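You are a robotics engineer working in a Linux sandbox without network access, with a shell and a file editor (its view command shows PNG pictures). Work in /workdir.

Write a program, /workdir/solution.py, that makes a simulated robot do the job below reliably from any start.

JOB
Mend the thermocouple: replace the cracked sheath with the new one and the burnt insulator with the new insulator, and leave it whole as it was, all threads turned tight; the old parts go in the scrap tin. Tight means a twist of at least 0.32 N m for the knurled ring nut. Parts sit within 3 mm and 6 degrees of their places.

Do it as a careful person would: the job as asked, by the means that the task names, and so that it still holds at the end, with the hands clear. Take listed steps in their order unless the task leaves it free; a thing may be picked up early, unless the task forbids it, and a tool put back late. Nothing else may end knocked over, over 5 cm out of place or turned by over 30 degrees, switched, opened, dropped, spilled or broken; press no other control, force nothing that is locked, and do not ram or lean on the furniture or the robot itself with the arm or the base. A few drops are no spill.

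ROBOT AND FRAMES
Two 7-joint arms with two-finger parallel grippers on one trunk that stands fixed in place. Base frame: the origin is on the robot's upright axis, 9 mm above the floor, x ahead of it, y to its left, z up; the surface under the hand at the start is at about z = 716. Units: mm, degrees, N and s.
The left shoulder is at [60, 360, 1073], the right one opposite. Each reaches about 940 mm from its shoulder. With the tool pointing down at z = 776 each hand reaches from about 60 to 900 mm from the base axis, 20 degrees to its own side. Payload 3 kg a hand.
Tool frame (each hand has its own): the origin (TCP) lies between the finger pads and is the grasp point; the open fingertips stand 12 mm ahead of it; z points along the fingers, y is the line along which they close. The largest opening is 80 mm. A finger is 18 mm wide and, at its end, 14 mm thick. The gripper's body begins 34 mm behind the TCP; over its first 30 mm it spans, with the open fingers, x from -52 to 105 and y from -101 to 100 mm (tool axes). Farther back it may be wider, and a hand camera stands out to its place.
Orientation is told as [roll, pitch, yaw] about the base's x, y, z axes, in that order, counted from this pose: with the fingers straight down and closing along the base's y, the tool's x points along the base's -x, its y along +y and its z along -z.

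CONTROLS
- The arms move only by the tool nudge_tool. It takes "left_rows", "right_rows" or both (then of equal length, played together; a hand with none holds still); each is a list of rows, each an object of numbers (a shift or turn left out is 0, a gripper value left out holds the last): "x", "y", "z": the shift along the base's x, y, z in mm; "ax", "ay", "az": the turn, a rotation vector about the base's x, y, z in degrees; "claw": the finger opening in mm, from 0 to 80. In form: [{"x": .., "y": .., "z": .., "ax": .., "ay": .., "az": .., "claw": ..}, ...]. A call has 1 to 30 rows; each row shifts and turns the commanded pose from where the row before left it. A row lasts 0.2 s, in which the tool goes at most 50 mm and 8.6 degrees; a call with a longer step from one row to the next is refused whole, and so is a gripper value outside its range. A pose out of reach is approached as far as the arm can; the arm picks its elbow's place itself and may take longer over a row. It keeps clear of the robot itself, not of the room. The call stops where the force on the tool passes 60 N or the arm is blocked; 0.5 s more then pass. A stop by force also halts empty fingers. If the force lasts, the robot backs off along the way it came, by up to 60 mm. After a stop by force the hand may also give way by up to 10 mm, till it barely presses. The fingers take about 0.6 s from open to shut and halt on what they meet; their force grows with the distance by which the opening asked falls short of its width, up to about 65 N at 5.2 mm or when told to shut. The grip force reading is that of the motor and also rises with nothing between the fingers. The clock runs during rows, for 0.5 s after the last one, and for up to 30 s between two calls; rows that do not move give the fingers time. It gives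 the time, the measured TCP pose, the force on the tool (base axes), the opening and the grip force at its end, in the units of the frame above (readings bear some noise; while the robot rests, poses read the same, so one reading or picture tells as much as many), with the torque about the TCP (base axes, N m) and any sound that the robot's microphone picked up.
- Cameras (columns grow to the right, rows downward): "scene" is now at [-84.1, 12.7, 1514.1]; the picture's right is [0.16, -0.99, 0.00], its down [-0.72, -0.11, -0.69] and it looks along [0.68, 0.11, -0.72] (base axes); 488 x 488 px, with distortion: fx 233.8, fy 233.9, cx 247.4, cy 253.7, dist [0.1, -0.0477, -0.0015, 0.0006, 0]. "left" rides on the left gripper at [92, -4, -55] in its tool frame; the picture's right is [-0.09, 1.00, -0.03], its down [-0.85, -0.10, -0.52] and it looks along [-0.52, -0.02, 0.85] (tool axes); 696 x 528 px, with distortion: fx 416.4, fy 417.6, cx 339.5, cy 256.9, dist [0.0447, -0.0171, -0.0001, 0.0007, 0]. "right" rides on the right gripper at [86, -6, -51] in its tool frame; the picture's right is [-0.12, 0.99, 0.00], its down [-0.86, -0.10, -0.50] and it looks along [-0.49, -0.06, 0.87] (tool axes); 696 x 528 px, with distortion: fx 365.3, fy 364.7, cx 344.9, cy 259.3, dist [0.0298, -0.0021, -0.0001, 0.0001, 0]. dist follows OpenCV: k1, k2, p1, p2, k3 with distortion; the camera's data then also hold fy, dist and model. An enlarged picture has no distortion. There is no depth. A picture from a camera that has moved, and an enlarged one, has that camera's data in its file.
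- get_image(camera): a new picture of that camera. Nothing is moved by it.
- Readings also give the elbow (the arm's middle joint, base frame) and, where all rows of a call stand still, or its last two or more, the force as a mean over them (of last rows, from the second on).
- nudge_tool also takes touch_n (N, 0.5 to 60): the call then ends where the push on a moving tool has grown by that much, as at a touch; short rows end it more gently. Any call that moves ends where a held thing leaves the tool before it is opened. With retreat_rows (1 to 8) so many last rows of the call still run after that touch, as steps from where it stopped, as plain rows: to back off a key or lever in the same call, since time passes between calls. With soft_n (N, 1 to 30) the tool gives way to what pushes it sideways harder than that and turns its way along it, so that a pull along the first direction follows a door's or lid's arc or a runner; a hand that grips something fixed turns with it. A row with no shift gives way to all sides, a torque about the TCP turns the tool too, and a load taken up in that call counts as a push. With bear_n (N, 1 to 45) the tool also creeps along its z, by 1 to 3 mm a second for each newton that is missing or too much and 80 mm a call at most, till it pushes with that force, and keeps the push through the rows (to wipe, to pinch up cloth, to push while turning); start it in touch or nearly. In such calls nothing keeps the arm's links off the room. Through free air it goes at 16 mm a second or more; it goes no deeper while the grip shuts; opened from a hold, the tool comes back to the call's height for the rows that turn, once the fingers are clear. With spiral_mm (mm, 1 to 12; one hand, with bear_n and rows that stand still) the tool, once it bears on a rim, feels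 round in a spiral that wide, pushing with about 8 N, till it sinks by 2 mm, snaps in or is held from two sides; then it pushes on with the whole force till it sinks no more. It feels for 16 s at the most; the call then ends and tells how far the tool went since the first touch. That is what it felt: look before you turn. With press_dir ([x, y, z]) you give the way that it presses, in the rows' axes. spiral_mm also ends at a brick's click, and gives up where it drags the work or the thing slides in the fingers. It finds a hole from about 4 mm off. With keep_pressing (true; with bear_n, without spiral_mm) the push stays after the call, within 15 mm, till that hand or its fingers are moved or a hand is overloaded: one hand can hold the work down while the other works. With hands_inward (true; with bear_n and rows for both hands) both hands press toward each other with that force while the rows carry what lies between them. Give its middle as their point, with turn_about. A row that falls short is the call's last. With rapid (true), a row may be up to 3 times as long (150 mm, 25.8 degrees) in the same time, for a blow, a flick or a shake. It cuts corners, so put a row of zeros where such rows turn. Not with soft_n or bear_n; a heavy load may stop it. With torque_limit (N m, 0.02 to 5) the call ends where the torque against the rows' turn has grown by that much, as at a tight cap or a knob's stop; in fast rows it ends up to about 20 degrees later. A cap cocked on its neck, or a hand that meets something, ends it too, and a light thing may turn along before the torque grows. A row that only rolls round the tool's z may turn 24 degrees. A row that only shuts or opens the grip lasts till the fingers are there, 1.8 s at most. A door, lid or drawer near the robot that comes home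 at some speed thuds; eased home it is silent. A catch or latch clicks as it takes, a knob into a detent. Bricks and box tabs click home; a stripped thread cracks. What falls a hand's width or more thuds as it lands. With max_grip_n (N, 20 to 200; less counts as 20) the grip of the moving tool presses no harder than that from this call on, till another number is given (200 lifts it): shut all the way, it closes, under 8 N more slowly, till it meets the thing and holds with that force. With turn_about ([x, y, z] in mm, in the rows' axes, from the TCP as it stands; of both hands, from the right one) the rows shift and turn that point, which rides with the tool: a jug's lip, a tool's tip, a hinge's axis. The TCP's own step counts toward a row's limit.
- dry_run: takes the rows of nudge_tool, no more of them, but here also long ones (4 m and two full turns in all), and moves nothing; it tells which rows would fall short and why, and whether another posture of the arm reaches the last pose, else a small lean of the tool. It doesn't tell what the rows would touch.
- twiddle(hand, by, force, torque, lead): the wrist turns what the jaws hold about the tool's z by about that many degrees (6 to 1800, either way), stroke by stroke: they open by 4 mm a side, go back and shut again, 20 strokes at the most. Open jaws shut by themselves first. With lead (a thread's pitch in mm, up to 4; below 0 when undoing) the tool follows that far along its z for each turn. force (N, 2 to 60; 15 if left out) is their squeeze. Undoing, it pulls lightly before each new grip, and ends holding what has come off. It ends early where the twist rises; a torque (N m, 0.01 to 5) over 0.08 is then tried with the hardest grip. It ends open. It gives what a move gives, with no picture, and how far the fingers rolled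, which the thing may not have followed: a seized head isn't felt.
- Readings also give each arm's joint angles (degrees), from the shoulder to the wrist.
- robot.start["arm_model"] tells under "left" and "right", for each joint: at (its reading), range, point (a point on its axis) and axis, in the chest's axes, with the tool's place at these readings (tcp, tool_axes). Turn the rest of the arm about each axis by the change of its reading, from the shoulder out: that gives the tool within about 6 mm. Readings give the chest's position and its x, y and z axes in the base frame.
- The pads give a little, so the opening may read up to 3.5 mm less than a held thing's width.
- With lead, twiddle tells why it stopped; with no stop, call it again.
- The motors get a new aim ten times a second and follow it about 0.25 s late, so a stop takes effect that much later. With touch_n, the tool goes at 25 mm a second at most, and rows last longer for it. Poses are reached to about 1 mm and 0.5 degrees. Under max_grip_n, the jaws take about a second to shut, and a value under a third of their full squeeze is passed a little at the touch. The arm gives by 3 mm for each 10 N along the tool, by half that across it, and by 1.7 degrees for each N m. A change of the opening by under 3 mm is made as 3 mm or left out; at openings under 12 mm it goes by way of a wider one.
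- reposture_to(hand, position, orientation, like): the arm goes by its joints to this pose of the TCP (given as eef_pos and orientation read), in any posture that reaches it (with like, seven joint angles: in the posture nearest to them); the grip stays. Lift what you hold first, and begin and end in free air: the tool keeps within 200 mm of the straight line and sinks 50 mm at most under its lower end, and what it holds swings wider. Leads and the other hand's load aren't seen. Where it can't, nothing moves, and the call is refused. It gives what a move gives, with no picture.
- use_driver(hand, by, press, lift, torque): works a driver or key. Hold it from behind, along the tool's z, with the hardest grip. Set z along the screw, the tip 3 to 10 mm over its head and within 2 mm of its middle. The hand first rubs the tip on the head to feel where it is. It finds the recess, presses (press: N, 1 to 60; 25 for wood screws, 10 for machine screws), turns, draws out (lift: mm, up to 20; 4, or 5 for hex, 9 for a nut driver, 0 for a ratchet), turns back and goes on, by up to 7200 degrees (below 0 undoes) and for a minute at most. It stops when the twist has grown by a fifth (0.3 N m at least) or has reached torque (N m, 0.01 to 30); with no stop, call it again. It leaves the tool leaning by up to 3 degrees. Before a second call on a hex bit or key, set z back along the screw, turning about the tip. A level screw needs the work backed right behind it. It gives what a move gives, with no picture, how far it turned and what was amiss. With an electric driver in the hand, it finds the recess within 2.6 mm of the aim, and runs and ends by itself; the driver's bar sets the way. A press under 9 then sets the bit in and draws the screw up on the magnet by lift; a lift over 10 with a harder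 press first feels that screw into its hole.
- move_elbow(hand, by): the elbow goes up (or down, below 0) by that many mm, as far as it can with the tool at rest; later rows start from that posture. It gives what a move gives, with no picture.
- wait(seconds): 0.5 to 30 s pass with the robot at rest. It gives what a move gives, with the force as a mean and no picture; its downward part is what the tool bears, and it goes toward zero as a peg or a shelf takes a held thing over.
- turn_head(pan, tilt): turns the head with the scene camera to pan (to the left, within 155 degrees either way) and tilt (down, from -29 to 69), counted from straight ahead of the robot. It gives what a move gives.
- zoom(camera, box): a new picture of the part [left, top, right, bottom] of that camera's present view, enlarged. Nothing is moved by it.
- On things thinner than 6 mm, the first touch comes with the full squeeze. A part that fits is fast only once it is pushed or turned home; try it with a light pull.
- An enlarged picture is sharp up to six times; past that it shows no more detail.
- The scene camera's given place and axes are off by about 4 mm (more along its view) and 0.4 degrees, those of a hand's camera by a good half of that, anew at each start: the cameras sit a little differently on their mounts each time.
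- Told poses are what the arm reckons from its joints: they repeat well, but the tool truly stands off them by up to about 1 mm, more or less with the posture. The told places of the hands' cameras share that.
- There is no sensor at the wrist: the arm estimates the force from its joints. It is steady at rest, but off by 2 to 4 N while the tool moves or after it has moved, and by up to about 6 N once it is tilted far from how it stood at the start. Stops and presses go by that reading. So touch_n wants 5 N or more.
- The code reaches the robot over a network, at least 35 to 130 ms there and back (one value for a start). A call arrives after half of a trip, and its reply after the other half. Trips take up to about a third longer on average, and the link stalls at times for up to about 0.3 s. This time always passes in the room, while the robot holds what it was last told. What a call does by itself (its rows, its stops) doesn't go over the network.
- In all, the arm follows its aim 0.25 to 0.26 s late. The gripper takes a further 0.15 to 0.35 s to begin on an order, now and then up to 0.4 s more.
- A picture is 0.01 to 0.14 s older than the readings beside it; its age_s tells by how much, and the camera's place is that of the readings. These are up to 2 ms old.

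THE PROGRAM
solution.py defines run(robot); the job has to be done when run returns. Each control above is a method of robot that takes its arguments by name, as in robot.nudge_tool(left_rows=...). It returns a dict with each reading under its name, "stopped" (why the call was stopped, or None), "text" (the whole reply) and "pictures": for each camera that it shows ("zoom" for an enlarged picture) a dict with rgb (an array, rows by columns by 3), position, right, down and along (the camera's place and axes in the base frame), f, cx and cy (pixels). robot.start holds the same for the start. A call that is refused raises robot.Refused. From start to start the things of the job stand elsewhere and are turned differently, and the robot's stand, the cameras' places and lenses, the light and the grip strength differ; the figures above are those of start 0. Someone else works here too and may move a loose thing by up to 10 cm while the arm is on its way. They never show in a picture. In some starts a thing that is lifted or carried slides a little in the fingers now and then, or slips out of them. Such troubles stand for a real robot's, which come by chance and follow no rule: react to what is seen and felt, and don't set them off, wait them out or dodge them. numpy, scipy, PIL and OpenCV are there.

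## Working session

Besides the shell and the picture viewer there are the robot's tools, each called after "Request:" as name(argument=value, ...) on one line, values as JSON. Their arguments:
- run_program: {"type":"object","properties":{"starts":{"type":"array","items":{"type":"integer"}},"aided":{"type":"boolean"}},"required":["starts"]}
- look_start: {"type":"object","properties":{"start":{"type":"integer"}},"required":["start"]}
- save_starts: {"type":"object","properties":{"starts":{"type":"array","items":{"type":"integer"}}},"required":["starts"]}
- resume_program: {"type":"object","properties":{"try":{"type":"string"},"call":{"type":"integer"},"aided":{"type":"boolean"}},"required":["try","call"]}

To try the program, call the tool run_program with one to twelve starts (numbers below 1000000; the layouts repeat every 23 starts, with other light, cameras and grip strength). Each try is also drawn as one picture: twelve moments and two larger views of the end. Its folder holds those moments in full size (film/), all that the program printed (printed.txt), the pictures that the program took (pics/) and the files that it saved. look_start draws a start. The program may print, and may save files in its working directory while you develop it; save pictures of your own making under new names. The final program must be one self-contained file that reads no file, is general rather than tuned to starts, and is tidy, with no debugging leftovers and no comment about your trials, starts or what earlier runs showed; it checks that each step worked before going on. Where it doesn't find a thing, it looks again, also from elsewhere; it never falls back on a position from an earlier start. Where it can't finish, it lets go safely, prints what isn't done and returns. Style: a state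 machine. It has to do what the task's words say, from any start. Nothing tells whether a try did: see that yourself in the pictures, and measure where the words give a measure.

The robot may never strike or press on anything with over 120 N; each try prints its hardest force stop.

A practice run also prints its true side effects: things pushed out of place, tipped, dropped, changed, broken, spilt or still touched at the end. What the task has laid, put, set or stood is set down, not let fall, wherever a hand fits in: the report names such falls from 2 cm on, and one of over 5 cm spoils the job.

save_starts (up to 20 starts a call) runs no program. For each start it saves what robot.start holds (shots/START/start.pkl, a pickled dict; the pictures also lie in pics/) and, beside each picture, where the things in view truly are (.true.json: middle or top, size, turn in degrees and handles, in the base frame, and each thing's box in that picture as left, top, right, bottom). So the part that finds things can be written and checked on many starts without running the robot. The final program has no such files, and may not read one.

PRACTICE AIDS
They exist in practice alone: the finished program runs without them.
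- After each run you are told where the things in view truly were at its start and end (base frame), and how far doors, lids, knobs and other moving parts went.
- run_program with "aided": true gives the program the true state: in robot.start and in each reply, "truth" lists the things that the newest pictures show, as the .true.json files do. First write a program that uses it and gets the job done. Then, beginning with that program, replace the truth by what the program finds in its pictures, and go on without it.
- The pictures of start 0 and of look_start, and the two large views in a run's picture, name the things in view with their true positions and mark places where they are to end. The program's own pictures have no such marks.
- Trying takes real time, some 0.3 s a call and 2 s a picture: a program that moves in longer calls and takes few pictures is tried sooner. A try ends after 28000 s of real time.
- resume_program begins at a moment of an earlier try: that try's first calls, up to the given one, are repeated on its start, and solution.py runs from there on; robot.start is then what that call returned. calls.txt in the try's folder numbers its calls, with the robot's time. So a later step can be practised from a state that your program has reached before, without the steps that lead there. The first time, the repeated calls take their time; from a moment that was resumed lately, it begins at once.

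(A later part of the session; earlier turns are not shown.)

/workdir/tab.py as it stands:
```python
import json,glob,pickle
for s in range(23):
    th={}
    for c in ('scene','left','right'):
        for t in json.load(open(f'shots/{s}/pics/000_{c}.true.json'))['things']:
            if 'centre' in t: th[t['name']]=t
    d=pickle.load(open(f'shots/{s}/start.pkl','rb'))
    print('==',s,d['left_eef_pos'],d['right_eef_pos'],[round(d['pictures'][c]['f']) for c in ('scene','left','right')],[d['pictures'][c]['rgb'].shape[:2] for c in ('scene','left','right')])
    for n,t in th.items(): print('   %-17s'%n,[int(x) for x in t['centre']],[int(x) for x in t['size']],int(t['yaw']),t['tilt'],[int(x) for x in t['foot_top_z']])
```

```bash
cd /workdir && ls -R runs/004_start0 | head -60; cat runs/004_start0/calls.txt; grep -n "zoom\|'position'" runs/004_start0/printed.txt | cut -c1-900; cat runs/004_start0/pics/*zoom*.json
```

```text
runs/004_start0:
calls.txt
film
film.png
pics
printed.txt
solution.py

runs/004_start0/film:
00_0s.png
01_0s.png
02_0s.png
03_5s.png
04_5s.png
05_5s.png
06_5s.png
07_5s.png
08_5s.png
09_6s.png
10_6s.png
11_6s.png

runs/004_start0/pics:
000_left.json
000_left.png
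000_right.json
000_right.png
000_scene.json
000_scene.png
001_zoom.json
001_zoom.png
004_left.json
004_left.png
005_zoom.json
005_zoom.png
006_left.json
006_left.png
007_zoom.json
007_zoom.png
010_left.json
010_left.png
1 0.1 s zoom
2 1.7 s nudge_tool
3 3.1 s nudge_tool
4 3.2 s get_image
5 3.4 s zoom
6 3.5 s get_image
7 3.6 s zoom
8 5.4 s nudge_tool
9 5.6 s get_image
45:1.73 times; it has an f, cx and cy of its own {'position': array([639.1,  57.9, 964.3]), 'right': array([0.0903, 0.9953, 0.0326]), 'down': array([ 0.8503, -0.0941,  0.5179]), 'along': array([ 0.5185, -0.0191, -0.8548]), 'f': 721.1, 'cx': 306.4, 'cy': 132.5, 'age_s': 0.037, 'rgb': (524, 696, 3)}
47:3.82 times; it has an f, cx and cy of its own {'position': array([639.2,  58. , 964.7]), 'right': array([0.0903, 0.9954, 0.0318]), 'down': array([ 0.8498, -0.0937,  0.5188]), 'along': array([ 0.5193, -0.0198, -0.8543]), 'f': 1588.7, 'cx': 277.7, 'cy': 106.0, 'age_s': 0.034, 'rgb': (524, 696, 3)}
77:    zoom('left',[628,281,735],200)
79:  File "solution.py", line 15, in zoom
80:    q=robot.zoom(camera=h,box=[int(c[0]-s),int(c[1]-s),int(c[0]+s),int(c[1]+s)])
{"position": [-84.1, 12.7, 1514.1], "right": [0.1565, -0.9877, 0.0], "down": [-0.7161, -0.1135, -0.6887], "along": [0.6802, 0.1078, -0.725], "f": 1275.1, "cx": 229.9, "cy": 599.1, "age_s": 0.053}{"position": [639.1, 57.9, 964.3], "right": [0.0903, 0.9953, 0.0326], "down": [0.8503, -0.0941, 0.5179], "along": [0.5185, -0.0191, -0.8548], "f": 721.1, "cx": 306.4, "cy": 132.5, "age_s": 0.037}{"position": [639.2, 58.0, 964.7], "right": [0.0903, 0.9954, 0.0318], "down": [0.8498, -0.0937, 0.5188], "along": [0.5193, -0.0198, -0.8543], "f": 1588.7, "cx": 277.7, "cy": 106.0, "age_s": 0.034}
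```

View /workdir/runs/004_start0/film.png

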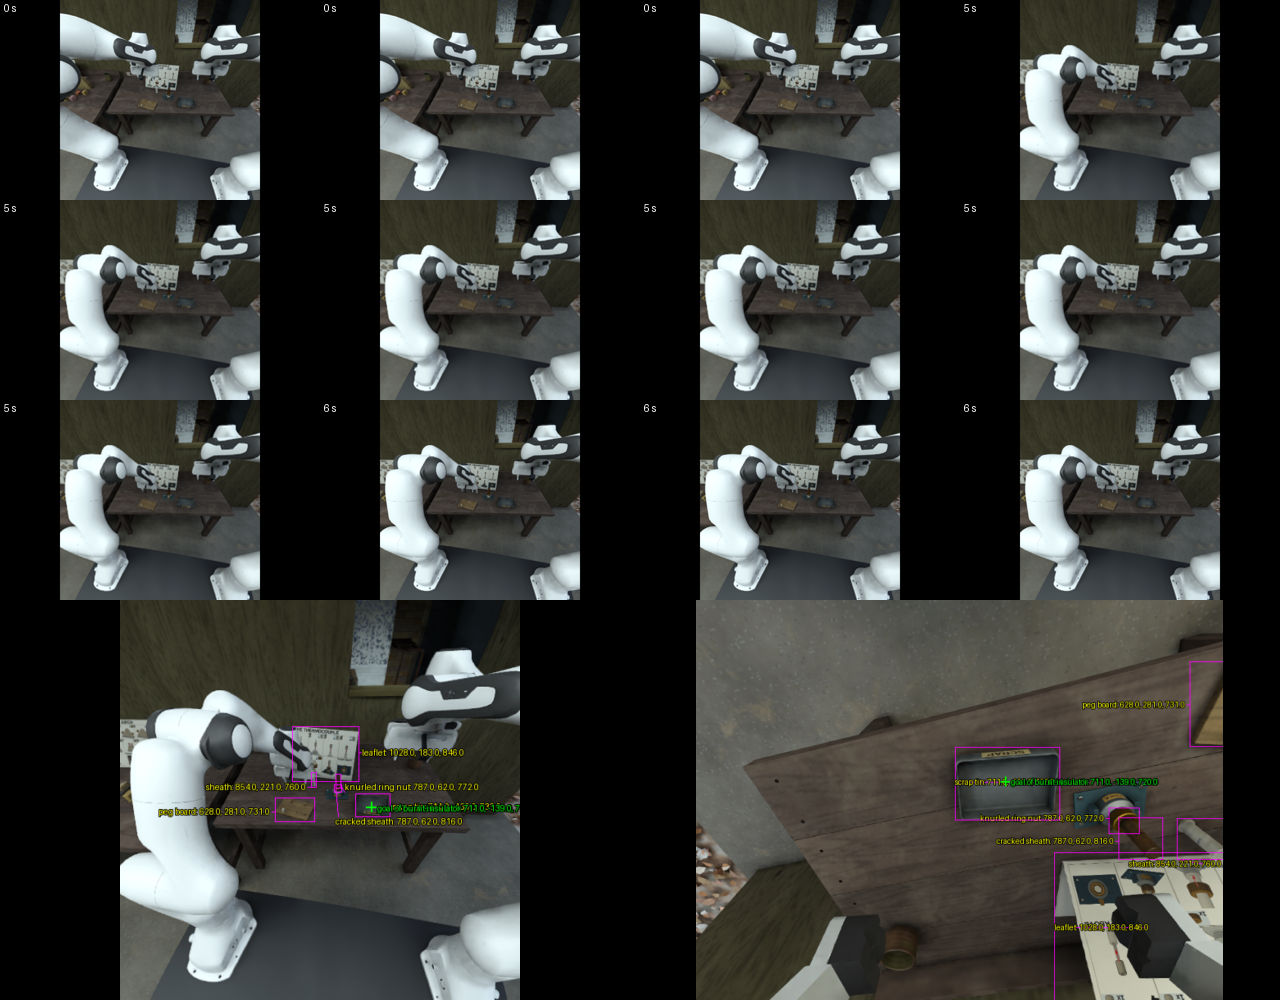

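```bash
cd /workdir && cat > tile.py <<'E'
import sys,cv2,numpy as np
# tile.py out cols scale files...   (hand pictures are turned upright)
out,cols,sc=sys.argv[1],int(sys.argv[2]),float(sys.argv[3])
ims=[]
for f in sys.argv[4:]:
    im=cv2.imread(f)
    if im.shape[1]==696: im=im[::-1,::-1]
    im=cv2.resize(im,None,fx=sc,fy=sc,interpolation=cv2.INTER_AREA)
    cv2.putText(im,f.split('/')[-1][:-4],(3,14),0,0.45,(0,255,255),1)
    ims.append(im)
H=max(i.shape[0] for i in ims);W=max(i.shape[1] for i in ims)
rows=(len(ims)+cols-1)//cols
o=np.zeros((rows*H,cols*W,3),np.uint8)
for k,i in enumerate(ims): o[k//cols*H:k//cols*H+i.shape[0],k%cols*W:k%cols*W+i.shape[1]]=i
cv2.imwrite(out,o)
E
python3 tile.py v/t.jpg 2 1 runs/004_start0/pics/00{1,5,7}_zoom.png runs/004_start0/pics/010_left.png
```

```text
(no output)
```

View /workdir/v/t.jpg

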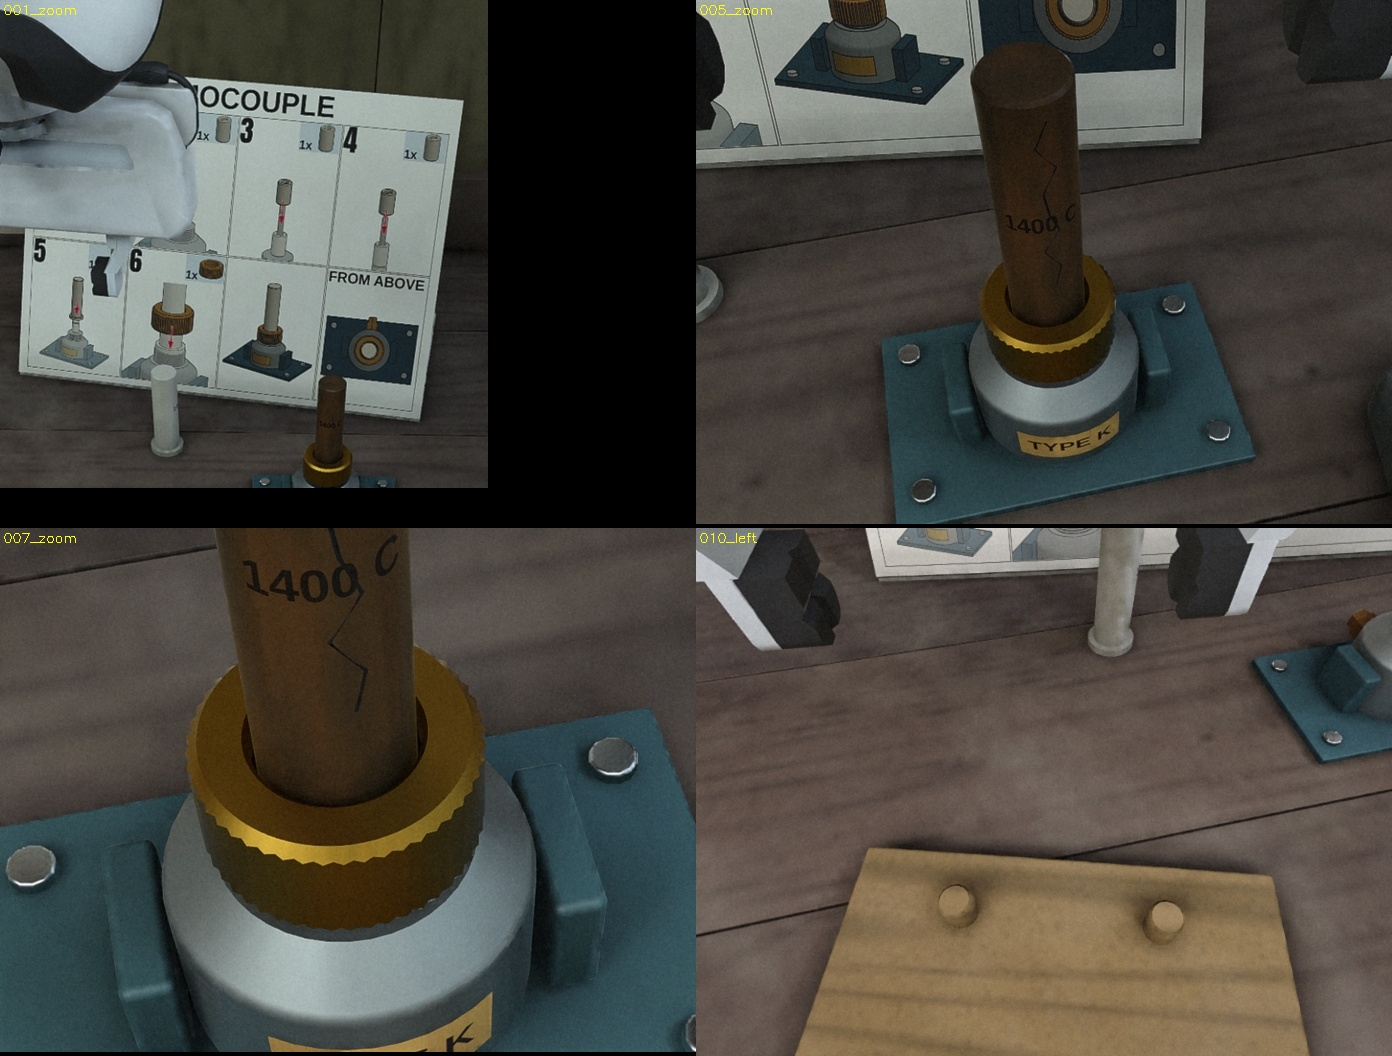

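```bash
cd /workdir && cat > lib0.py <<'E'
import numpy as np, cv2, json, pickle
from scipy.spatial.transform import Rotation as Rot
R0=np.diag([-1.,1,-1])
def proj(p,P):
    d=np.array(P,float)-p['position']; z=d@p['along']
    return np.array([p['cx']+p['f']*(d@p['right'])/z,p['cy']+p['f']*(d@p['down'])/z]),z
def ori(yaw=0,tilt=0):
    "tilt>0: fingers point forward along azimuth yaw; camera below"
    return Rot.from_euler('yz',[-tilt,yaw],degrees=True).as_matrix()@R0
class B:
    def __init__(s,robot): s.robot=robot; s.r=robot.start
    def pose(s,h): return np.array(s.r[h+'_eef_pos'],float), Rot.from_euler('xyz',s.r[h+'_orientation'],degrees=True).as_matrix()@R0
    def show(s,h,tag=''):
        r=s.r; print(tag,'t',r['time_s'],r[h+'_eef_pos'],r[h+'_orientation'],'F',r[h+'_wrist_force'],'T',r[h+'_ft_torque'],'g',r[h+'_finger_gap'],r[h+'_finger_force'],'q',r[h+'_joint angles'],r['stopped'])
    def mv(s,h,to=None,R=None,claw=None,step=45,**kw):
        p,Rc=s.pose(h)
        d=np.zeros(3) if to is None else np.array(to,float)-p
        w=np.zeros(3) if R is None else Rot.from_matrix(R@Rc.T).as_rotvec(degrees=True)
        n=int(max(np.linalg.norm(d)/step,np.linalg.norm(w)/8))+1
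        row=dict(zip(('x','y','z','ax','ay','az'),map(float,np.r_[d,w]/n)))
        if claw is not None: row['claw']=claw
        while n>0:
            s.r=s.robot.nudge_tool(**{h+'_rows':[row]*min(n,30)},**kw); n-=30
            if s.r['stopped']: break
        s.show(h,'mv')
    def zoom(s,cam,P,size):
        p=s.robot.get_image(camera=cam)['pictures'][cam]
        H,W=p['rgb'].shape[:2]
        c,z=proj(p,P); k=p['f']*size/z/2
        q=s.robot.zoom(camera=cam,box=[int(max(0,c[0]-k)),int(max(0,c[1]-k)),int(min(W,c[0]+k)),int(min(H,c[1]+k))])
        return q
E
cat lib0.py > solution.py; cat >> solution.py <<'E'
def run(robot):
    b=B(robot)
    b.r=robot.turn_head(pan=0,tilt=30)
    cam=robot.get_image(camera='scene')['pictures']['scene']['position']
    out=[]
    for h,sg,o in (('left',1,'right'),('right',-1,'left')):
        b.mv(o,[500,-sg*450,1100],ori())
        P=np.array([520,0,1120.])
        v=P+[0,0,70]-cam; v/=np.linalg.norm(v)
        y=v*sg; x=np.cross(y,[0,0,-1]); x/=np.linalg.norm(x); z=np.cross(x,y)
        b.mv(h,P,np.c_[x,y,z],claw=43)
        b.r=robot.wait(seconds=1)
        q=b.zoom('scene',P-z*70+x*30,260); out.append((b.pose(h),q['pictures']['zoom']))
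        x=-v; y=np.cross([0,0,-1],x); y/=np.linalg.norm(y); z=np.cross(x,y)
        b.mv(h,P,np.c_[x,y,z])
        b.r=robot.wait(seconds=1)
        q=b.zoom('scene',P-z*70,260); out.append((b.pose(h),q['pictures']['zoom']))
    b.mv('right',[500,-450,1100],ori())
    b.zoom('scene',[1028,183,846],420)
    pickle.dump(out,open('grip.pkl','wb'))
E
```

```text
(no output)
```

Request:
run_program(starts=[0], aided=true)

```text
start 0: the program ran to its end; ended at 31 s after 23 calls; force stops 0; side effects: none; picture: runs/005_start0/film.png
truly, at the start (base frame, mm): insulator middle [591.0, 337.0, 741.0], turned 83.0 degrees; sheath middle [854.0, 221.0, 760.0], turned 12.0 degrees; knurled ring nut middle [787.0, 62.0, 772.0], turned -83.0 degrees; cracked sheath middle [787.0, 62.0, 816.0], turned -83.0 degrees; scrap tin top [711.0, -139.0, 720.0], turned -92.0 degrees; peg board middle [628.0, 281.0, 731.0], turned -100.0 degrees; scrap tin middle [711.0, -139.0, 733.0], turned -92.0 degrees
truly, at the end (base frame, mm): insulator middle [591.0, 337.0, 741.0], turned 83.0 degrees; sheath middle [854.0, 221.0, 760.0], turned 12.0 degrees; knurled ring nut middle [787.0, 62.0, 772.0], turned -83.0 degrees; cracked sheath middle [787.0, 62.0, 816.0], turned -83.0 degrees; scrap tin top [711.0, -139.0, 720.0], turned -92.0 degrees; peg board middle [628.0, 281.0, 731.0], turned -100.0 degrees
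mv t 3.2 [500.4, -449.7, 1099.7] [0.2, -0.1, 0.1] F [1.4, -0.1, 0.8] T [-0.05, 0.1, -0.04] g 80.0 0.0 q [0.0, -18.6, -10.7, 133.9, -3.5, 64.3, -8.7] None
mv t 6.2 [520.2, -0.1, 1119.6] [-30.3, -0.2, -90.2] F [-0.7, 2.0, -3.1] T [-0.19, -0.15, -0.16] g 43.0 0.0 q [18.3, 23.3, 17.6, 79.4, 10.7, 102.9, -54.1] None
mv t 11.1 [520.1, 0.1, 1121.3] [0.0, 30.7, 0.5] F [0.5, 1.9, -1.8] T [-0.19, 0.14, -0.02] g 43.0 0.0 q [26.6, 22.8, 6.7, 78.9, 14.4, 104.0, 34.2] None
mv t 16.7 [500.2, 448.7, 1099.9] [0.1, 0.3, -0.2] F [-0.8, 0.9, -0.2] T [-0.29, -0.13, 0.01] g 43.0 0.1 q [4.7, -18.7, -14.8, 133.7, -5.3, 64.9, -7.3] None
mv t 20.5 [521.2, -2.4, 1120.8] [30.3, 0.0, 90.0] F [1.0, 0.5, -1.3] T [-0.16, 0.14, -0.1] g 43.0 0.0 q [24.8, 22.7, 8.9, 79.2, 13.3, 103.7, -55.9] None
mv t 26.1 [519.4, 1.4, 1119.3] [0.2, 30.7, -0.1] F [0.0, 0.4, -2.1] T [0.1, 0.01, -0.02] g 43.0 0.1 q [32.6, 22.8, -0.8, 78.9, 16.7, 104.4, 32.4] None
mv t 30.9 [499.3, -449.5, 1099.2] [0.2, -0.3, 0.0] F [0.3, -1.6, 0.4] T [0.23, 0.25, 0.0] g 43.0 0.1 q [14.5, -20.3, -23.9, 134.2, -8.7, 64.5, -4.4] None
```

```bash
cd /workdir && ls runs/005_start0 runs/005_start0/pics && cat > g.py <<'E'
from lib0 import *
out=pickle.load(open('runs/005_start0/grip.pkl','rb'))
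ims=[]
for k,((p,R),q) in enumerate(out):
    im=cv2.resize(q['rgb'][...,::-1],None,fx=1.5,fy=1.5,interpolation=cv2.INTER_CUBIC)
    ax=R[:,0] if k%2==0 else R[:,1]
    for a in range(-120,141,20):
        for z in range(-200,21,20):
            c,_=proj(q,p+a*ax+z*R[:,2]); c=(c*1.5).astype(int)
            cv2.circle(im,tuple(c),1 if (a and z) else 2,(0,0,255),-1)
            if z==20: cv2.putText(im,str(a),tuple(c+[-10,15]),0,0.4,(0,255,255))
            if a==-80: cv2.putText(im,str(z),tuple(c+[3,0]),0,0.4,(0,255,255))
    ims.append(im)
cv2.imwrite('v/t.jpg',np.vstack([np.hstack(ims[:2]),np.hstack(ims[2:])]))
E
python3 g.py
```

```text
runs/005_start0:
calls.txt
film
film.png
grip.pkl
pics
printed.txt
solution.py

runs/005_start0/pics:
000_left.json
000_left.png
000_right.json
000_right.png
000_scene.json
000_scene.png
002_scene.json
002_scene.png
007_scene.json
007_scene.png
008_zoom.json
008_zoom.png
011_scene.json
011_scene.png
012_zoom.json
012_zoom.png
017_scene.json
017_scene.png
018_zoom.json
018_zoom.png
022_scene.json
022_scene.png
023_zoom.json
023_zoom.png
025_scene.json
025_scene.png
026_zoom.json
026_zoom.png
```

View /workdir/v/t.jpg

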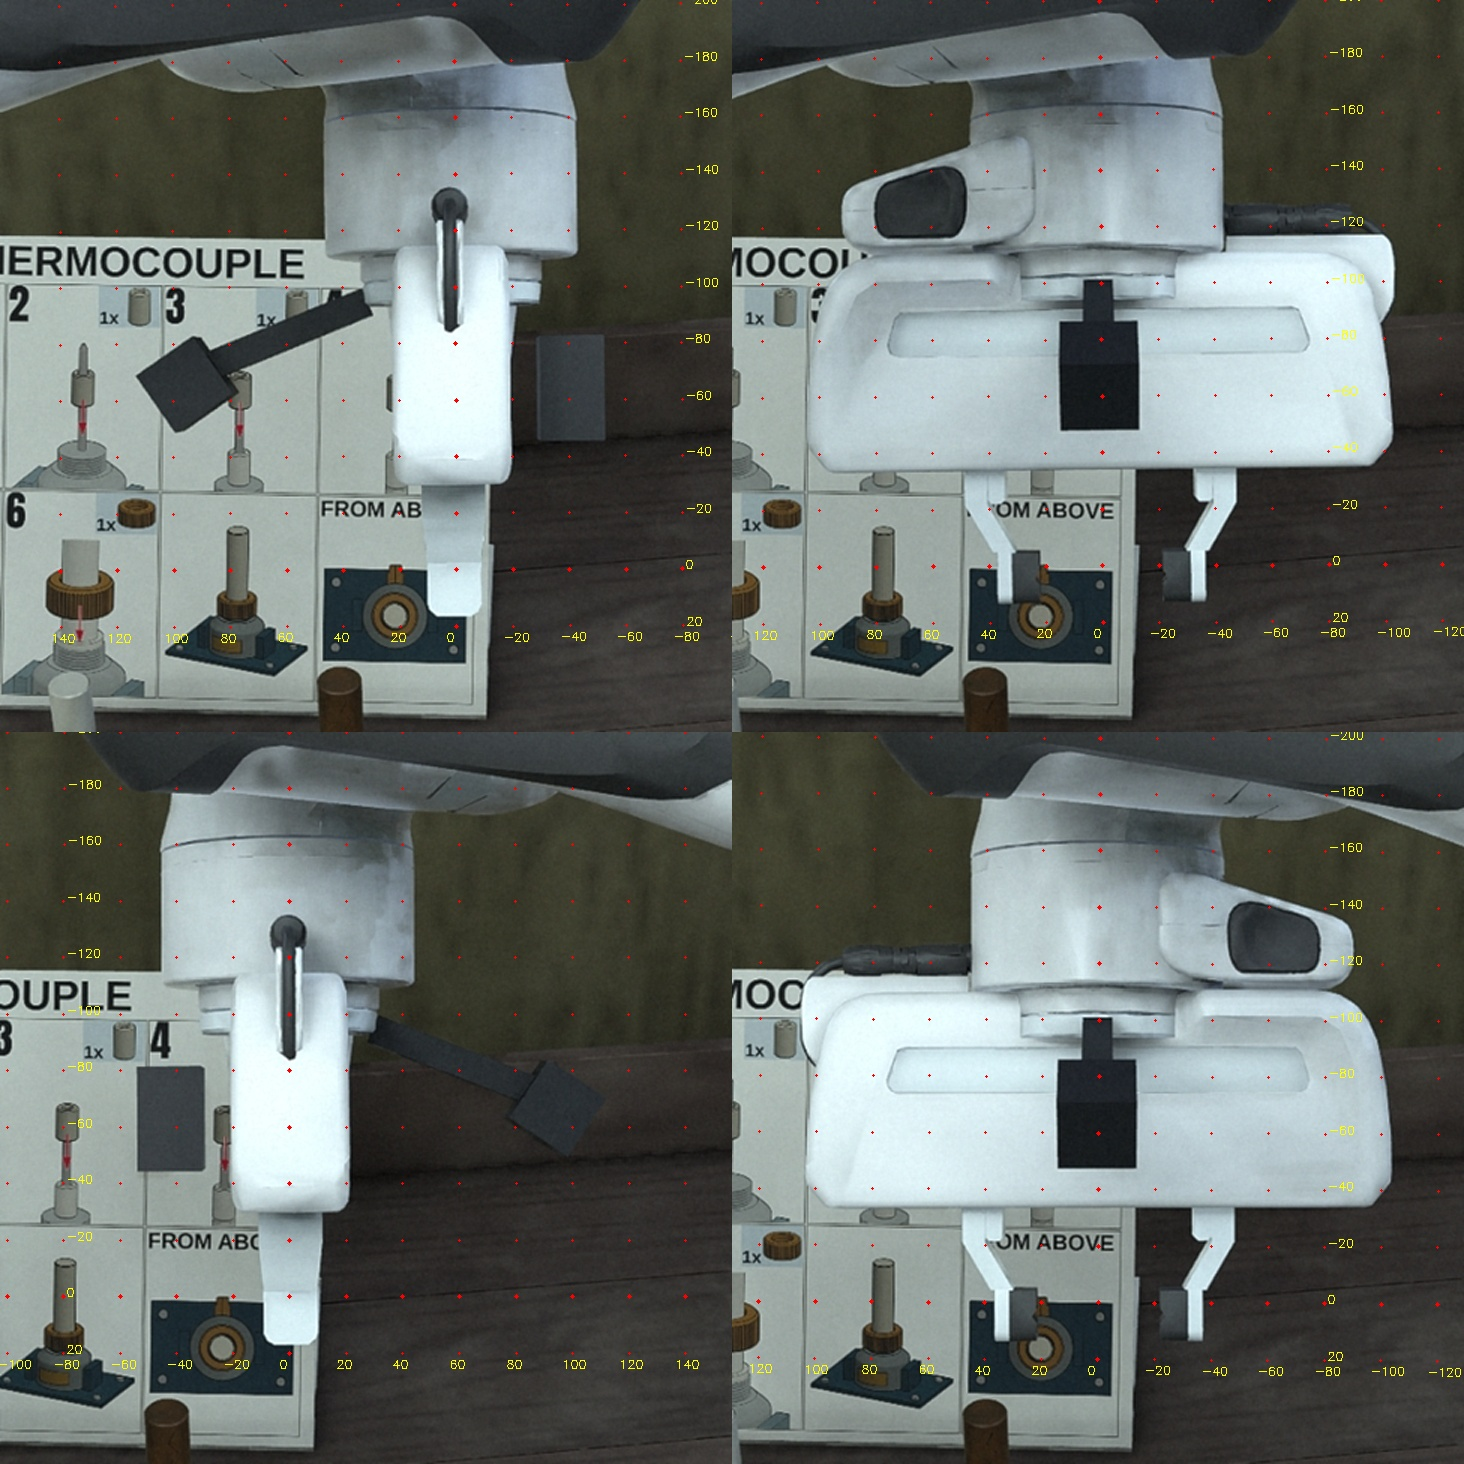

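```bash
cd /workdir
cat > kin.py <<'E'
import numpy as np, pickle
from scipy.spatial.transform import Rotation as Rot
def rot(a,t):
    K=np.array([[0,-a[2],a[1]],[a[2],0,-a[0]],[-a[1],a[0],0]]); return np.eye(3)+np.sin(t)*K+(1-np.cos(t))*K@K
def att(az,tilt):
    a,t=np.radians([az,tilt])
    z=np.array([np.sin(t)*np.cos(a),np.sin(t)*np.sin(a),-np.cos(t)]); x=np.array([np.cos(t)*np.cos(a),np.cos(t)*np.sin(a),np.sin(t)])
    return np.c_[x,np.cross(z,x),z]
class Arm:
    def __init__(s,m,chest):
        s.q0=np.array(m['at']); s.lim=np.array(m['range']); s.pt=np.array(m['point'])+chest
        s.ax=np.array(m['axis']); s.ax/=np.linalg.norm(s.ax,axis=1)[:,None]; s.tcp=np.array(m['tcp'])+chest; s.R=np.array(m['tool_axes']).T
    def fk(s,q):
        R=np.eye(3); t=np.zeros(3); P=[];A=[]
        for i in range(7):
            P.append(R@s.pt[i]+t); A.append(R@s.ax[i])
            Ri=rot(s.ax[i],np.radians(q[i]-s.q0[i])); t=t+R@(s.pt[i]-Ri@s.pt[i]); R=R@Ri
        return R@s.tcp+t,R@s.R,np.array(P),np.array(A)
    def ik(s,p,R,q,it=60,m=4):
        q=np.array(q,float)
        for _ in range(it):
            pc,Rc,P,A=s.fk(q)
            e=np.r_[(p-pc)/300,Rot.from_matrix(R@Rc.T).as_rotvec()]
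            if np.linalg.norm(e)<1e-3: return q,True
            J=np.vstack([np.cross(A,pc-P).T/300,A.T])
            for k in range(3):
                dq=np.degrees(J.T@np.linalg.solve(J@J.T+1e-3*np.eye(6),e))
                bad=((q<=s.lim[:,0]+m)&(dq<0))|((q>=s.lim[:,1]-m)&(dq>0))
                if not bad.any(): break
                J[:,bad]=0
            dq*=min(1,20/max(abs(dq).max(),1e-9))
            q=np.clip(q+dq,s.lim[:,0]+m,s.lim[:,1]-m)
        return q,False
if __name__=='__main__':
    d=pickle.load(open('shots/0/start.pkl','rb'))
    a=Arm(d['arm_model']['left'],np.array(d['chest position']))
    print(a.fk([18.3, 23.3, 17.6, 79.4, 10.7, 102.9, -54.1])[0],a.fk([2.2, 32.4, 5.1, 105.6, -3.8, 42.3, 9.4])[0])
    np.set_printoptions(precision=0,suppress=True,linewidth=150)
    for P in ([787,62,778],[785,-13,790],[739,354,795]):
        P=np.array(P,float); print(P)
        q0,ok=a.ik(P,att(0,50),[20,40,0,90,0,0,-160])
        for sg in (-1,1):
            q=q0
            for az in range(0,sg*130,sg*5):
                q,ok=a.ik(P,att(az,50),q)
                if az%20==0 or not ok: print(az,ok,q,a.fk(q)[2][3])
                if not ok: break
E
python3 kin.py
```

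```text
[ 5.20334263e+02 -2.97083015e-01  1.12025205e+03] [699.90801487 281.64206788 859.11688948]
[787.  62. 778.]
0 True [  54.   70.  -37.   89.   12.  -12. -141.] [ 289.  132. 1117.]
-20 True [  32.   64.  -16.   89.  -14.  -22. -153.] [ 343.  211. 1141.]
-40 True [   1.   68.   17.   81.  -56.  -16. -159.] [ 382.  331. 1118.]
-60 False [ -29.   95.   66.   80.  -70.   17. -205.] [ 369.  448. 1012.]
0 True [  54.   70.  -37.   89.   12.  -12. -141.] [ 289.  132. 1117.]
20 True [  67.   82.  -54.   84.   25.   10. -123.] [ 245.   91. 1072.]
40 True [  69.   89.  -64.   72.   25.   36. -103.] [ 244.   92. 1042.]
60 True [ 57.  94. -68.  45.  23.  66. -86.] [ 293.  137. 1020.]
65 False [ 44.  94. -50.  23.   3.  78. -76.] [ 329.  191. 1000.]
[785. -13. 790.]
0 True [  60.   74.  -42.   81.   13.   -2. -134.] [ 269.  110. 1099.]
-20 True [  40.   66.  -18.   82.   -7.  -16. -153.] [ 324.  176. 1128.]
-40 True [  10.   68.   15.   77.  -41.  -13. -167.] [ 374.  282. 1115.]
-60 True [ -16.   88.   58.   74.  -57.   11. -205.] [ 384.  381. 1039.]
-65 False [ -20.   95.   68.   74.  -69.   19. -205.] [ 379.  397. 1014.]
0 True [  60.   74.  -42.   81.   13.   -2. -134.] [ 269.  110. 1099.]
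20 True [  68.   84.  -57.   73.   19.   21. -114.] [ 242.   89. 1062.]
40 True [ 64.  90. -63.  54.  19.  48. -96.] [ 264.  108. 1035.]
50 False [ 48.  94. -52.  23.   3.  70. -83.] [ 318.  172. 1002.]
[739. 354. 795.]
0 False [   7.   46.   -9.  117.   -8.  -29. -168.] [ 344.  336. 1232.]
0 False [   7.   46.   -9.  117.   -8.  -29. -168.] [ 344.  336. 1232.]
```

```bash
cd /workdir && cat > k2.py <<'E'
from kin import *
d=pickle.load(open('shots/0/start.pkl','rb'))
np.set_printoptions(precision=0,suppress=True,linewidth=170)
for h,Ps in (('left',([787,62,778],[785,-13,790],[739,354,795],[802,218,788])),('right',([785,-13,790],[776,-203,795]))):
  a=Arm(d['arm_model'][h],np.array(d['chest position']))
  for P in Ps:
    P=np.array(P,float); v=P-a.pt[0]; rad=np.degrees(np.arctan2(v[1],v[0])); print(h,P,'radial',round(rad))
    for off in (-45,45):
      for q5,q7 in ((120,-30),(-120,-30),(120,60),(-120,60)):
        q0,ok=a.ik(P,att(rad+off,50),[abs(rad),55,0,80,q5,40,q7],m=8)
        if not ok: continue
        res=[]
        for sg in (-1,1):
            q=q0;last=0
            for az in range(0,sg*130,sg*5):
                q2,ok=a.ik(P,att(rad+off+az,50),q,m=8)
                if not ok or abs(q2-q).max()>15: break
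                q=q2;last=az
            res.append((off+last,q))
        print('  ',off,q0,'wrist z',round(a.fk(q0)[2][4][2]-P[2]),res)
        break
E
python3 k2.py
```

```text
left [787.  62. 778.] radial -22
   -45 [21. 59. -3. 77. 85. 37. 63.] wrist z 164 [(-85, array([14., 83., -8., 33., 59., 79., 65.])), (20, array([ 42.,  78., -24.,  45., 156., -20.,  64.]))]
   45 [ 20.  60.   8.  77. -89.  39. -63.] wrist z 164 [(-20, array([   2.,   78.,   24.,   46., -154.,  -20.,  -65.])), (85, array([ 29.,  83.,  12.,  33., -63.,  80., -65.]))]
left [785. -13. 790.] radial -27
   -45 [28. 63. -6. 69. 82. 39. 70.] wrist z 157 [(-75, array([21., 83., -9., 32., 64., 72., 72.])), (5, array([ 35.,  70.,   1.,  57., 106., -11.,  82.]))]
   45 [ 25.  64.   9.  69. -85.  40. -70.] wrist z 157 [(-5, array([  17.,   70.,    3.,   59., -105.,   -9.,  -86.])), (75, array([ 33.,  84.,  12.,  31., -67.,  73., -72.]))]
left [739. 354. 795.] radial -1
   -45 [ -7.  42.   4. 105.  95.  34.  45.] wrist z 181 [(-125, array([ -9.,  77.,  -2.,  38.,  35., 103.,  41.])), (-5, array([ 17.,  44., -15., 102., 156.,  16.,  31.]))]
   45 [  1.  42.   4. 105. -98.  38. -46.] wrist z 180 [(5, array([ -16.,   44.,   15.,  102., -156.,   16.,  -31.])), (125, array([  8.,  77.,   8.,  37., -41., 105., -39.]))]
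left [802. 218. 788.] radial -11
   -45 [ 8. 53. -1. 87. 88. 36. 57.] wrist z 169 [(-95, array([ 2., 77., -6., 40., 53., 85., 58.])), (30, array([ 38.,  77., -32.,  53., 156., -24.,  78.]))]
   45 [ 10.  53.   6.  87. -91.  38. -57.] wrist z 169 [(-30, array([ -17.,   77.,   32.,   53., -156.,  -24.,  -78.])), (95, array([ 18.,  78.,  11.,  39., -58.,  87., -57.]))]
right [785. -13. 790.] radial 26
   -45 [ 23.  61.   9.  73. -86.  40. -67.] wrist z 159 [(-75, array([ 30.,  76.,  12.,  45., -68.,  70., -67.])), (15, array([  15.,   76.,    1.,   45., -123.,  -22.,  -73.]))]
   45 [25. 61. -5. 73. 83. 38. 67.] wrist z 159 [(-15, array([ 36.,  77.,  -3.,  43., 128., -22.,  69.])), (75, array([20., 75., -8., 46., 64., 69., 67.]))]
right [ 776. -203.  795.] radial 12
   -45 [ 12.  49.   6.  93. -93.  38. -54.] wrist z 173 [(-105, array([ 21.,  80.,   9.,  33., -52.,  95., -54.])), (30, array([ -22.,   72.,   36.,   66., -156.,  -19.,  -81.]))]
   45 [ 8. 49.  1. 93. 89. 35. 54.] wrist z 173 [(-30, array([ 47.,  72., -36.,  66., 156., -19.,  81.])), (105, array([ 2., 80., -4., 34., 47., 94., 54.]))]
```

Request:
save_starts(starts=[23,24,25,26,27,28,29,30,31,32,33,34,35,36,37,38,39,40,41,42])

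```text
shots/23: start.pkl, pics/000_scene.true.json, pics/000_right.true.json, pics/000_left.true.json
shots/24: start.pkl, pics/000_scene.true.json, pics/000_right.true.json, pics/000_left.true.json
shots/25: start.pkl, pics/000_scene.true.json, pics/000_right.true.json, pics/000_left.true.json
shots/26: start.pkl, pics/000_scene.true.json, pics/000_right.true.json, pics/000_left.true.json
shots/27: start.pkl, pics/000_scene.true.json, pics/000_right.true.json, pics/000_left.true.json
shots/28: start.pkl, pics/000_scene.true.json, pics/000_right.true.json, pics/000_left.true.json
shots/29: start.pkl, pics/000_scene.true.json, pics/000_right.true.json, pics/000_left.true.json
shots/30: start.pkl, pics/000_scene.true.json, pics/000_right.true.json, pics/000_left.true.json
shots/31: start.pkl, pics/000_scene.true.json, pics/000_right.true.json, pics/000_left.true.json
shots/32: start.pkl, pics/000_scene.true.json, pics/000_right.true.json, pics/000_left.true.json
shots/33: start.pkl, pics/000_scene.true.json, pics/000_right.true.json, pics/000_left.true.json
shots/34: start.pkl, pics/000_scene.true.json, pics/000_right.true.json, pics/000_left.true.json
shots/35: start.pkl, pics/000_scene.true.json, pics/000_right.true.json, pics/000_left.true.json
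shots/36: start.pkl, pics/000_scene.true.json, pics/000_right.true.json, pics/000_left.true.json
shots/37: start.pkl, pics/000_scene.true.json, pics/000_right.true.json, pics/000_left.true.json
shots/38: start.pkl, pics/000_scene.true.json, pics/000_right.true.json, pics/000_left.true.json
shots/39: start.pkl, pics/000_scene.true.json, pics/000_right.true.json, pics/000_left.true.json
shots/40: start.pkl, pics/000_scene.true.json, pics/000_right.true.json, pics/000_left.true.json
shots/41: start.pkl, pics/000_scene.true.json, pics/000_right.true.json, pics/000_left.true.json
shots/42: start.pkl, pics/000_scene.true.json, pics/000_right.true.json, pics/000_left.true.json
```

```bash
cd /workdir && sed -i 's/for s in range(23)/import sys\nfor s in range(int(sys.argv[1]),int(sys.argv[2]))/' tab.py && python3 tab.py 23 43 | grep -v "cracked" | awk '/==/{printf "\n%s ",$2; next}{gsub(/knurled ring /,"");gsub(/scrap |peg /,"");printf "%s%s%s%s t%s | ",$1,$2,$3,$4,$9}'
cat lib0.py > solution.py; sed -n '/^def rot/,/^if __name__/p' kin.py | head -n -1 >> solution.py; cat >> solution.py <<'E'
def truth(robot,cam='scene'):
    for t in robot.get_image(camera=cam)['truth']:
        if 'centre' in t and t['name'] not in ('leaflet','scrap tin','peg board'): print('    ',t['name'],t['centre'],t['size'],t['yaw'],t['tilt'],t['foot_top_z'])
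def run(robot):
    b=B(robot); h='left'
    N=np.array([787,62,775.5])
    b.mv('right',[740,-230,930],att(-110,-25))
    def tcp(P,R): return P-3.5*R[:,2]
    R=att(-90,50)
    b.r=robot.reposture_to(hand=h,position=list(tcp(N+[0,20,230],R)),orientation=list(Rot.from_matrix(R@R0).as_euler('xyz',degrees=True)),like=[21,59,-3,77,85,37,63]); b.show(h); print(b.r['text'][:300])
    d=robot.dry_run(left_rows=[dict(y=-20,z=-230),dict(az=60),dict(az=60),dict(x=300)]); print(d)
    b.mv(h,tcp(N+[0,10,30],R),R,claw=56)
    b.mv(h,tcp(N,R),R,touch_n=8)
    b.zoom('right',N+[0,0,30],200)
    for k in range(6):
        b.r=robot.nudge_tool(left_rows=[dict(claw=0)]); b.show(h,'shut')
        p,Rc=b.pose(h)
        b.r=robot.nudge_tool(left_rows=[dict(az=6,z=0.03)]*10,turn_about=list(N-p),torque_limit=1.5); b.show(h,'turn'); 
        if k==0: print(b.r['text'])
        truth(robot,'right')
        b.r=robot.nudge_tool(left_rows=[dict(claw=54)]); b.show(h,'open')
        b.mv(h,tcp(N,R),R)
    b.zoom('right',N,100)
E
```

```text
23 insulator[591,337,741] t0 | sheath[854,221,760] t0 | nut[787,63,772] t0 | board[628,281,731] t0 | tin[711,-139,733] t0 | 
24 insulator[677,255,742] t0 | sheath[749,251,789] t0 | nut[785,-13,788] t0 | board[818,203,746] t0 | 
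25 insulator[616,107,747] t0 | sheath[636,199,782] t0 | nut[755,50,781] t0 | board[618,202,736] t0 | 
26 insulator[659,318,740] t0 | sheath[795,351,772] t0 | nut[802,218,784] t0 | 
27 insulator[678,185,740] t0 | sheath[811,221,790] t0 | nut[747,-98,789] t0 | tin[725,-270,745] t0 | 
28 insulator[817,322,744] t0 | sheath[643,495,746] t92 | nut[739,354,792] t0 | tin[703,71,747] t0 | 
29 insulator[751,271,737] t0 | sheath[698,99,770] t0 | nut[772,146,782] t0 | tin[769,-198,741] t0 | board[716,426,741] t0 | 
30 insulator[839,-265,743] t0 | sheath[645,-13,779] t0 | nut[776,-203,792] t0 | tin[641,-299,747] t0 | board[785,83,747] t0 | 
31 insulator[791,223,759] t0 | sheath[683,7,780] t0 | nut[760,-35,793] t0 | board[760,187,749] t0 | 
32 insulator[832,186,733] t0 | sheath[647,190,765] t0 | nut[766,7,777] t0 | board[702,300,737] t0 | tin[671,-180,739] t0 | 
33 insulator[697,-27,730] t0 | sheath[771,290,778] t0 | nut[772,-74,777] t0 | board[789,252,734] t0 | 
34 insulator[699,245,730] t0 | sheath[683,187,763] t0 | nut[750,70,775] t0 | tin[814,-193,736] t0 | 
35 insulator[824,246,755] t0 | sheath[857,77,775] t0 | nut[763,-87,788] t0 | tin[798,-362,746] t0 | board[728,270,745] t0 | 
36 insulator[751,234,740] t0 | sheath[678,360,786] t0 | nut[791,111,785] t0 | tin[834,-98,743] t0 | 
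37 insulator[625,131,727] t0 | sheath[632,272,775] t0 | nut[755,-23,774] t0 | board[709,271,731] t0 | tin[693,-242,733] t0 | 
38 insulator[753,154,734] t0 | sheath[687,0,768] t0 | nut[760,36,780] t0 | tin[791,-254,737] t0 | 
39 insulator[536,390,739] t0 | sheath[722,239,774] t0 | nut[735,138,787] t0 | tin[698,-68,743] t0 | board[654,428,743] t0 | 
40 insulator[685,130,732] t0 | sheath[755,247,764] t0 | nut[791,127,776] t0 | tin[761,-102,735] t0 | 
41 insulator[699,218,737] t0 | sheath[682,83,773] t0 | nut[754,105,787] t0 | board[663,393,742] t0 | tin[754,-209,742] t0 | 
42 insulator[850,-98,732] t90 | sheath[622,147,783] t0 | nut[770,-85,782] t0 | board[636,103,740] t0 | 
```

Request:
run_program(starts=[0], aided=true)

```text
start 0: the program ran to its end; ended at 61 s after 39 calls; force stops 1, the hardest at 69 N; side effects: probe nut is still touched; probe nut was turned back after it was tightened; picture: runs/007_start0/film.png
truly, at the start (base frame, mm): insulator middle [591.0, 337.0, 741.0], turned 83.0 degrees; sheath middle [854.0, 221.0, 760.0], turned 12.0 degrees; knurled ring nut middle [787.0, 62.0, 772.0], turned -83.0 degrees; cracked sheath middle [787.0, 62.0, 816.0], turned -83.0 degrees; scrap tin top [711.0, -139.0, 720.0], turned -92.0 degrees; peg board middle [628.0, 281.0, 731.0], turned -100.0 degrees; scrap tin middle [711.0, -139.0, 733.0], turned -92.0 degrees
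truly, at the end (base frame, mm): insulator middle [591.0, 337.0, 741.0], turned 83.0 degrees; sheath middle [854.0, 221.0, 760.0], turned 12.0 degrees; knurled ring nut middle [787.0, 62.0, 773.0], turned 121.0 degrees; cracked sheath middle [787.0, 62.0, 816.0], turned -83.0 degrees; scrap tin top [711.0, -139.0, 720.0], turned -92.0 degrees; scrap tin middle [711.0, -139.0, 733.0], turned -92.0 degrees; leaflet middle [1028.0, 183.0, 846.0], turned -93.0 degrees; peg board middle [628.0, 281.0, 731.0], turned -100.0 degrees
 ring nut [787.0, 62.0, 773.0] [43.0, 43.0, 20.0] 76.0 0 [763.0, 783.0]
     cracked sheath [787.0, 62.0, 816.0] [31.0, 30.0, 88.0] -83.0 0 [772.0, 860.0]
open t 40.9 [786.0, 61.4, 774.9] [-0.3, 49.1, 149.7] F [0.1, -0.4, 0.1] T [-0.11, 0.19, 0.11] g 54.0 0.0 q [16.8, 64.7, 14.1, 64.2, 134.8, -4.3, 30.7] None
mv t 43.4 [791.2, 68.2, 776.9] [-0.7, 50.8, 89.5] F [-7.7, -2.3, -4.3] T [0.01, 0.18, -0.26] g 54.6 4.5 q [2.2, 68.4, 19.1, 64.4, 45.0, 49.2, 67.4] None
shut t 45.1 [785.7, 63.1, 776.2] [0.4, 51.0, 89.9] F [-22.7, -3.9, 1.2] T [-0.01, 0.5, -0.42] g 41.8 63.9 q [2.3, 68.0, 19.2, 65.1, 45.1, 49.5, 67.6] None
turn t 47.6 [784.4, 62.3, 776.2] [0.2, 50.6, 139.1] F [0.2, -2.5, 0.8] T [-0.7, 0.25, -0.04] g 41.8 65.5 q [-2.4, 70.6, 43.4, 69.7, 101.1, -8.9, 32.7] stopped in row 9 (left hand): the force on the tool passed its limit at 69 N (the readings are from after the stop); the commanded pose is now the measured one
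     insulator [591.0, 337.0, 741.0] [15.0, 15.0, 23.0] 83.0 0 [730.0, 752.0]
     sheath [854.0, 221.0, 760.0] [31.0, 30.0, 88.0] 12.0 0 [716.0, 805.0]
     knurled ring nut [787.0, 62.0, 773.0] [43.0, 43.0, 20.0] 65.0 0 [763.0, 783.0]
     cracked sheath [787.0, 62.0, 816.0] [31.0, 30.0, 88.0] -83.0 0 [772.0, 860.0]
open t 49.8 [784.5, 62.3, 776.3] [0.3, 50.6, 139.2] F [1.8, -0.6, 1.4] T [-0.06, 0.53, -0.08] g 53.8 0.1 q [-2.1, 70.2, 42.7, 69.6, 102.4, -8.5, 32.1] None
mv t 51.9 [787.5, 64.2, 776.4] [-0.2, 49.7, 90.0] F [1.4, -0.5, -0.4] T [-0.22, 0.17, -0.07] g 53.8 0.0 q [2.9, 67.5, 18.6, 65.6, 44.7, 48.4, 68.3] None
shut t 53.6 [785.9, 63.0, 776.2] [0.3, 49.8, 89.9] F [-8.5, -0.2, 2.4] T [-0.1, 0.09, -0.14] g 42.2 65.4 q [2.9, 67.6, 18.6, 65.4, 44.6, 49.0, 68.3] None
turn t 56.4 [783.9, 61.8, 775.9] [0.0, 49.7, 150.1] F [-14.9, 6.9, 2.7] T [-0.65, 0.72, 0.36] g 42.2 65.4 q [-10.2, 85.9, 66.8, 74.8, 53.3, -33.1, 64.1] None
     insulator [591.0, 337.0, 741.0] [15.0, 15.0, 23.0] 83.0 0 [730.0, 752.0]
     sheath [854.0, 221.0, 760.0] [31.0, 30.0, 88.0] 12.0 0 [716.0, 805.0]
     knurled ring nut [787.0, 62.0, 773.0] [43.0, 43.0, 20.0] 130.0 0 [763.0, 783.0]
     cracked sheath [787.0, 62.0, 816.0] [31.0, 30.0, 88.0] -83.0 0 [772.0, 860.0]
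open t 58.4 [783.8, 61.7, 775.8] [0.0, 49.7, 150.1] F [0.4, -1.5, -1.1] T [0.05, 0.07, 0.02] g 54.2 0.1 q [-10.3, 86.0, 67.0, 74.9, 52.9, -33.3, 64.3] None
mv t 60.5 [790.8, 65.8, 778.7] [0.2, 50.0, 90.1] F [-0.6, 1.2, -0.3] T [-0.47, -0.02, 0.02] g 54.2 0.1 q [1.0, 68.6, 21.4, 64.5, 41.3, 48.5, 69.8] None
```

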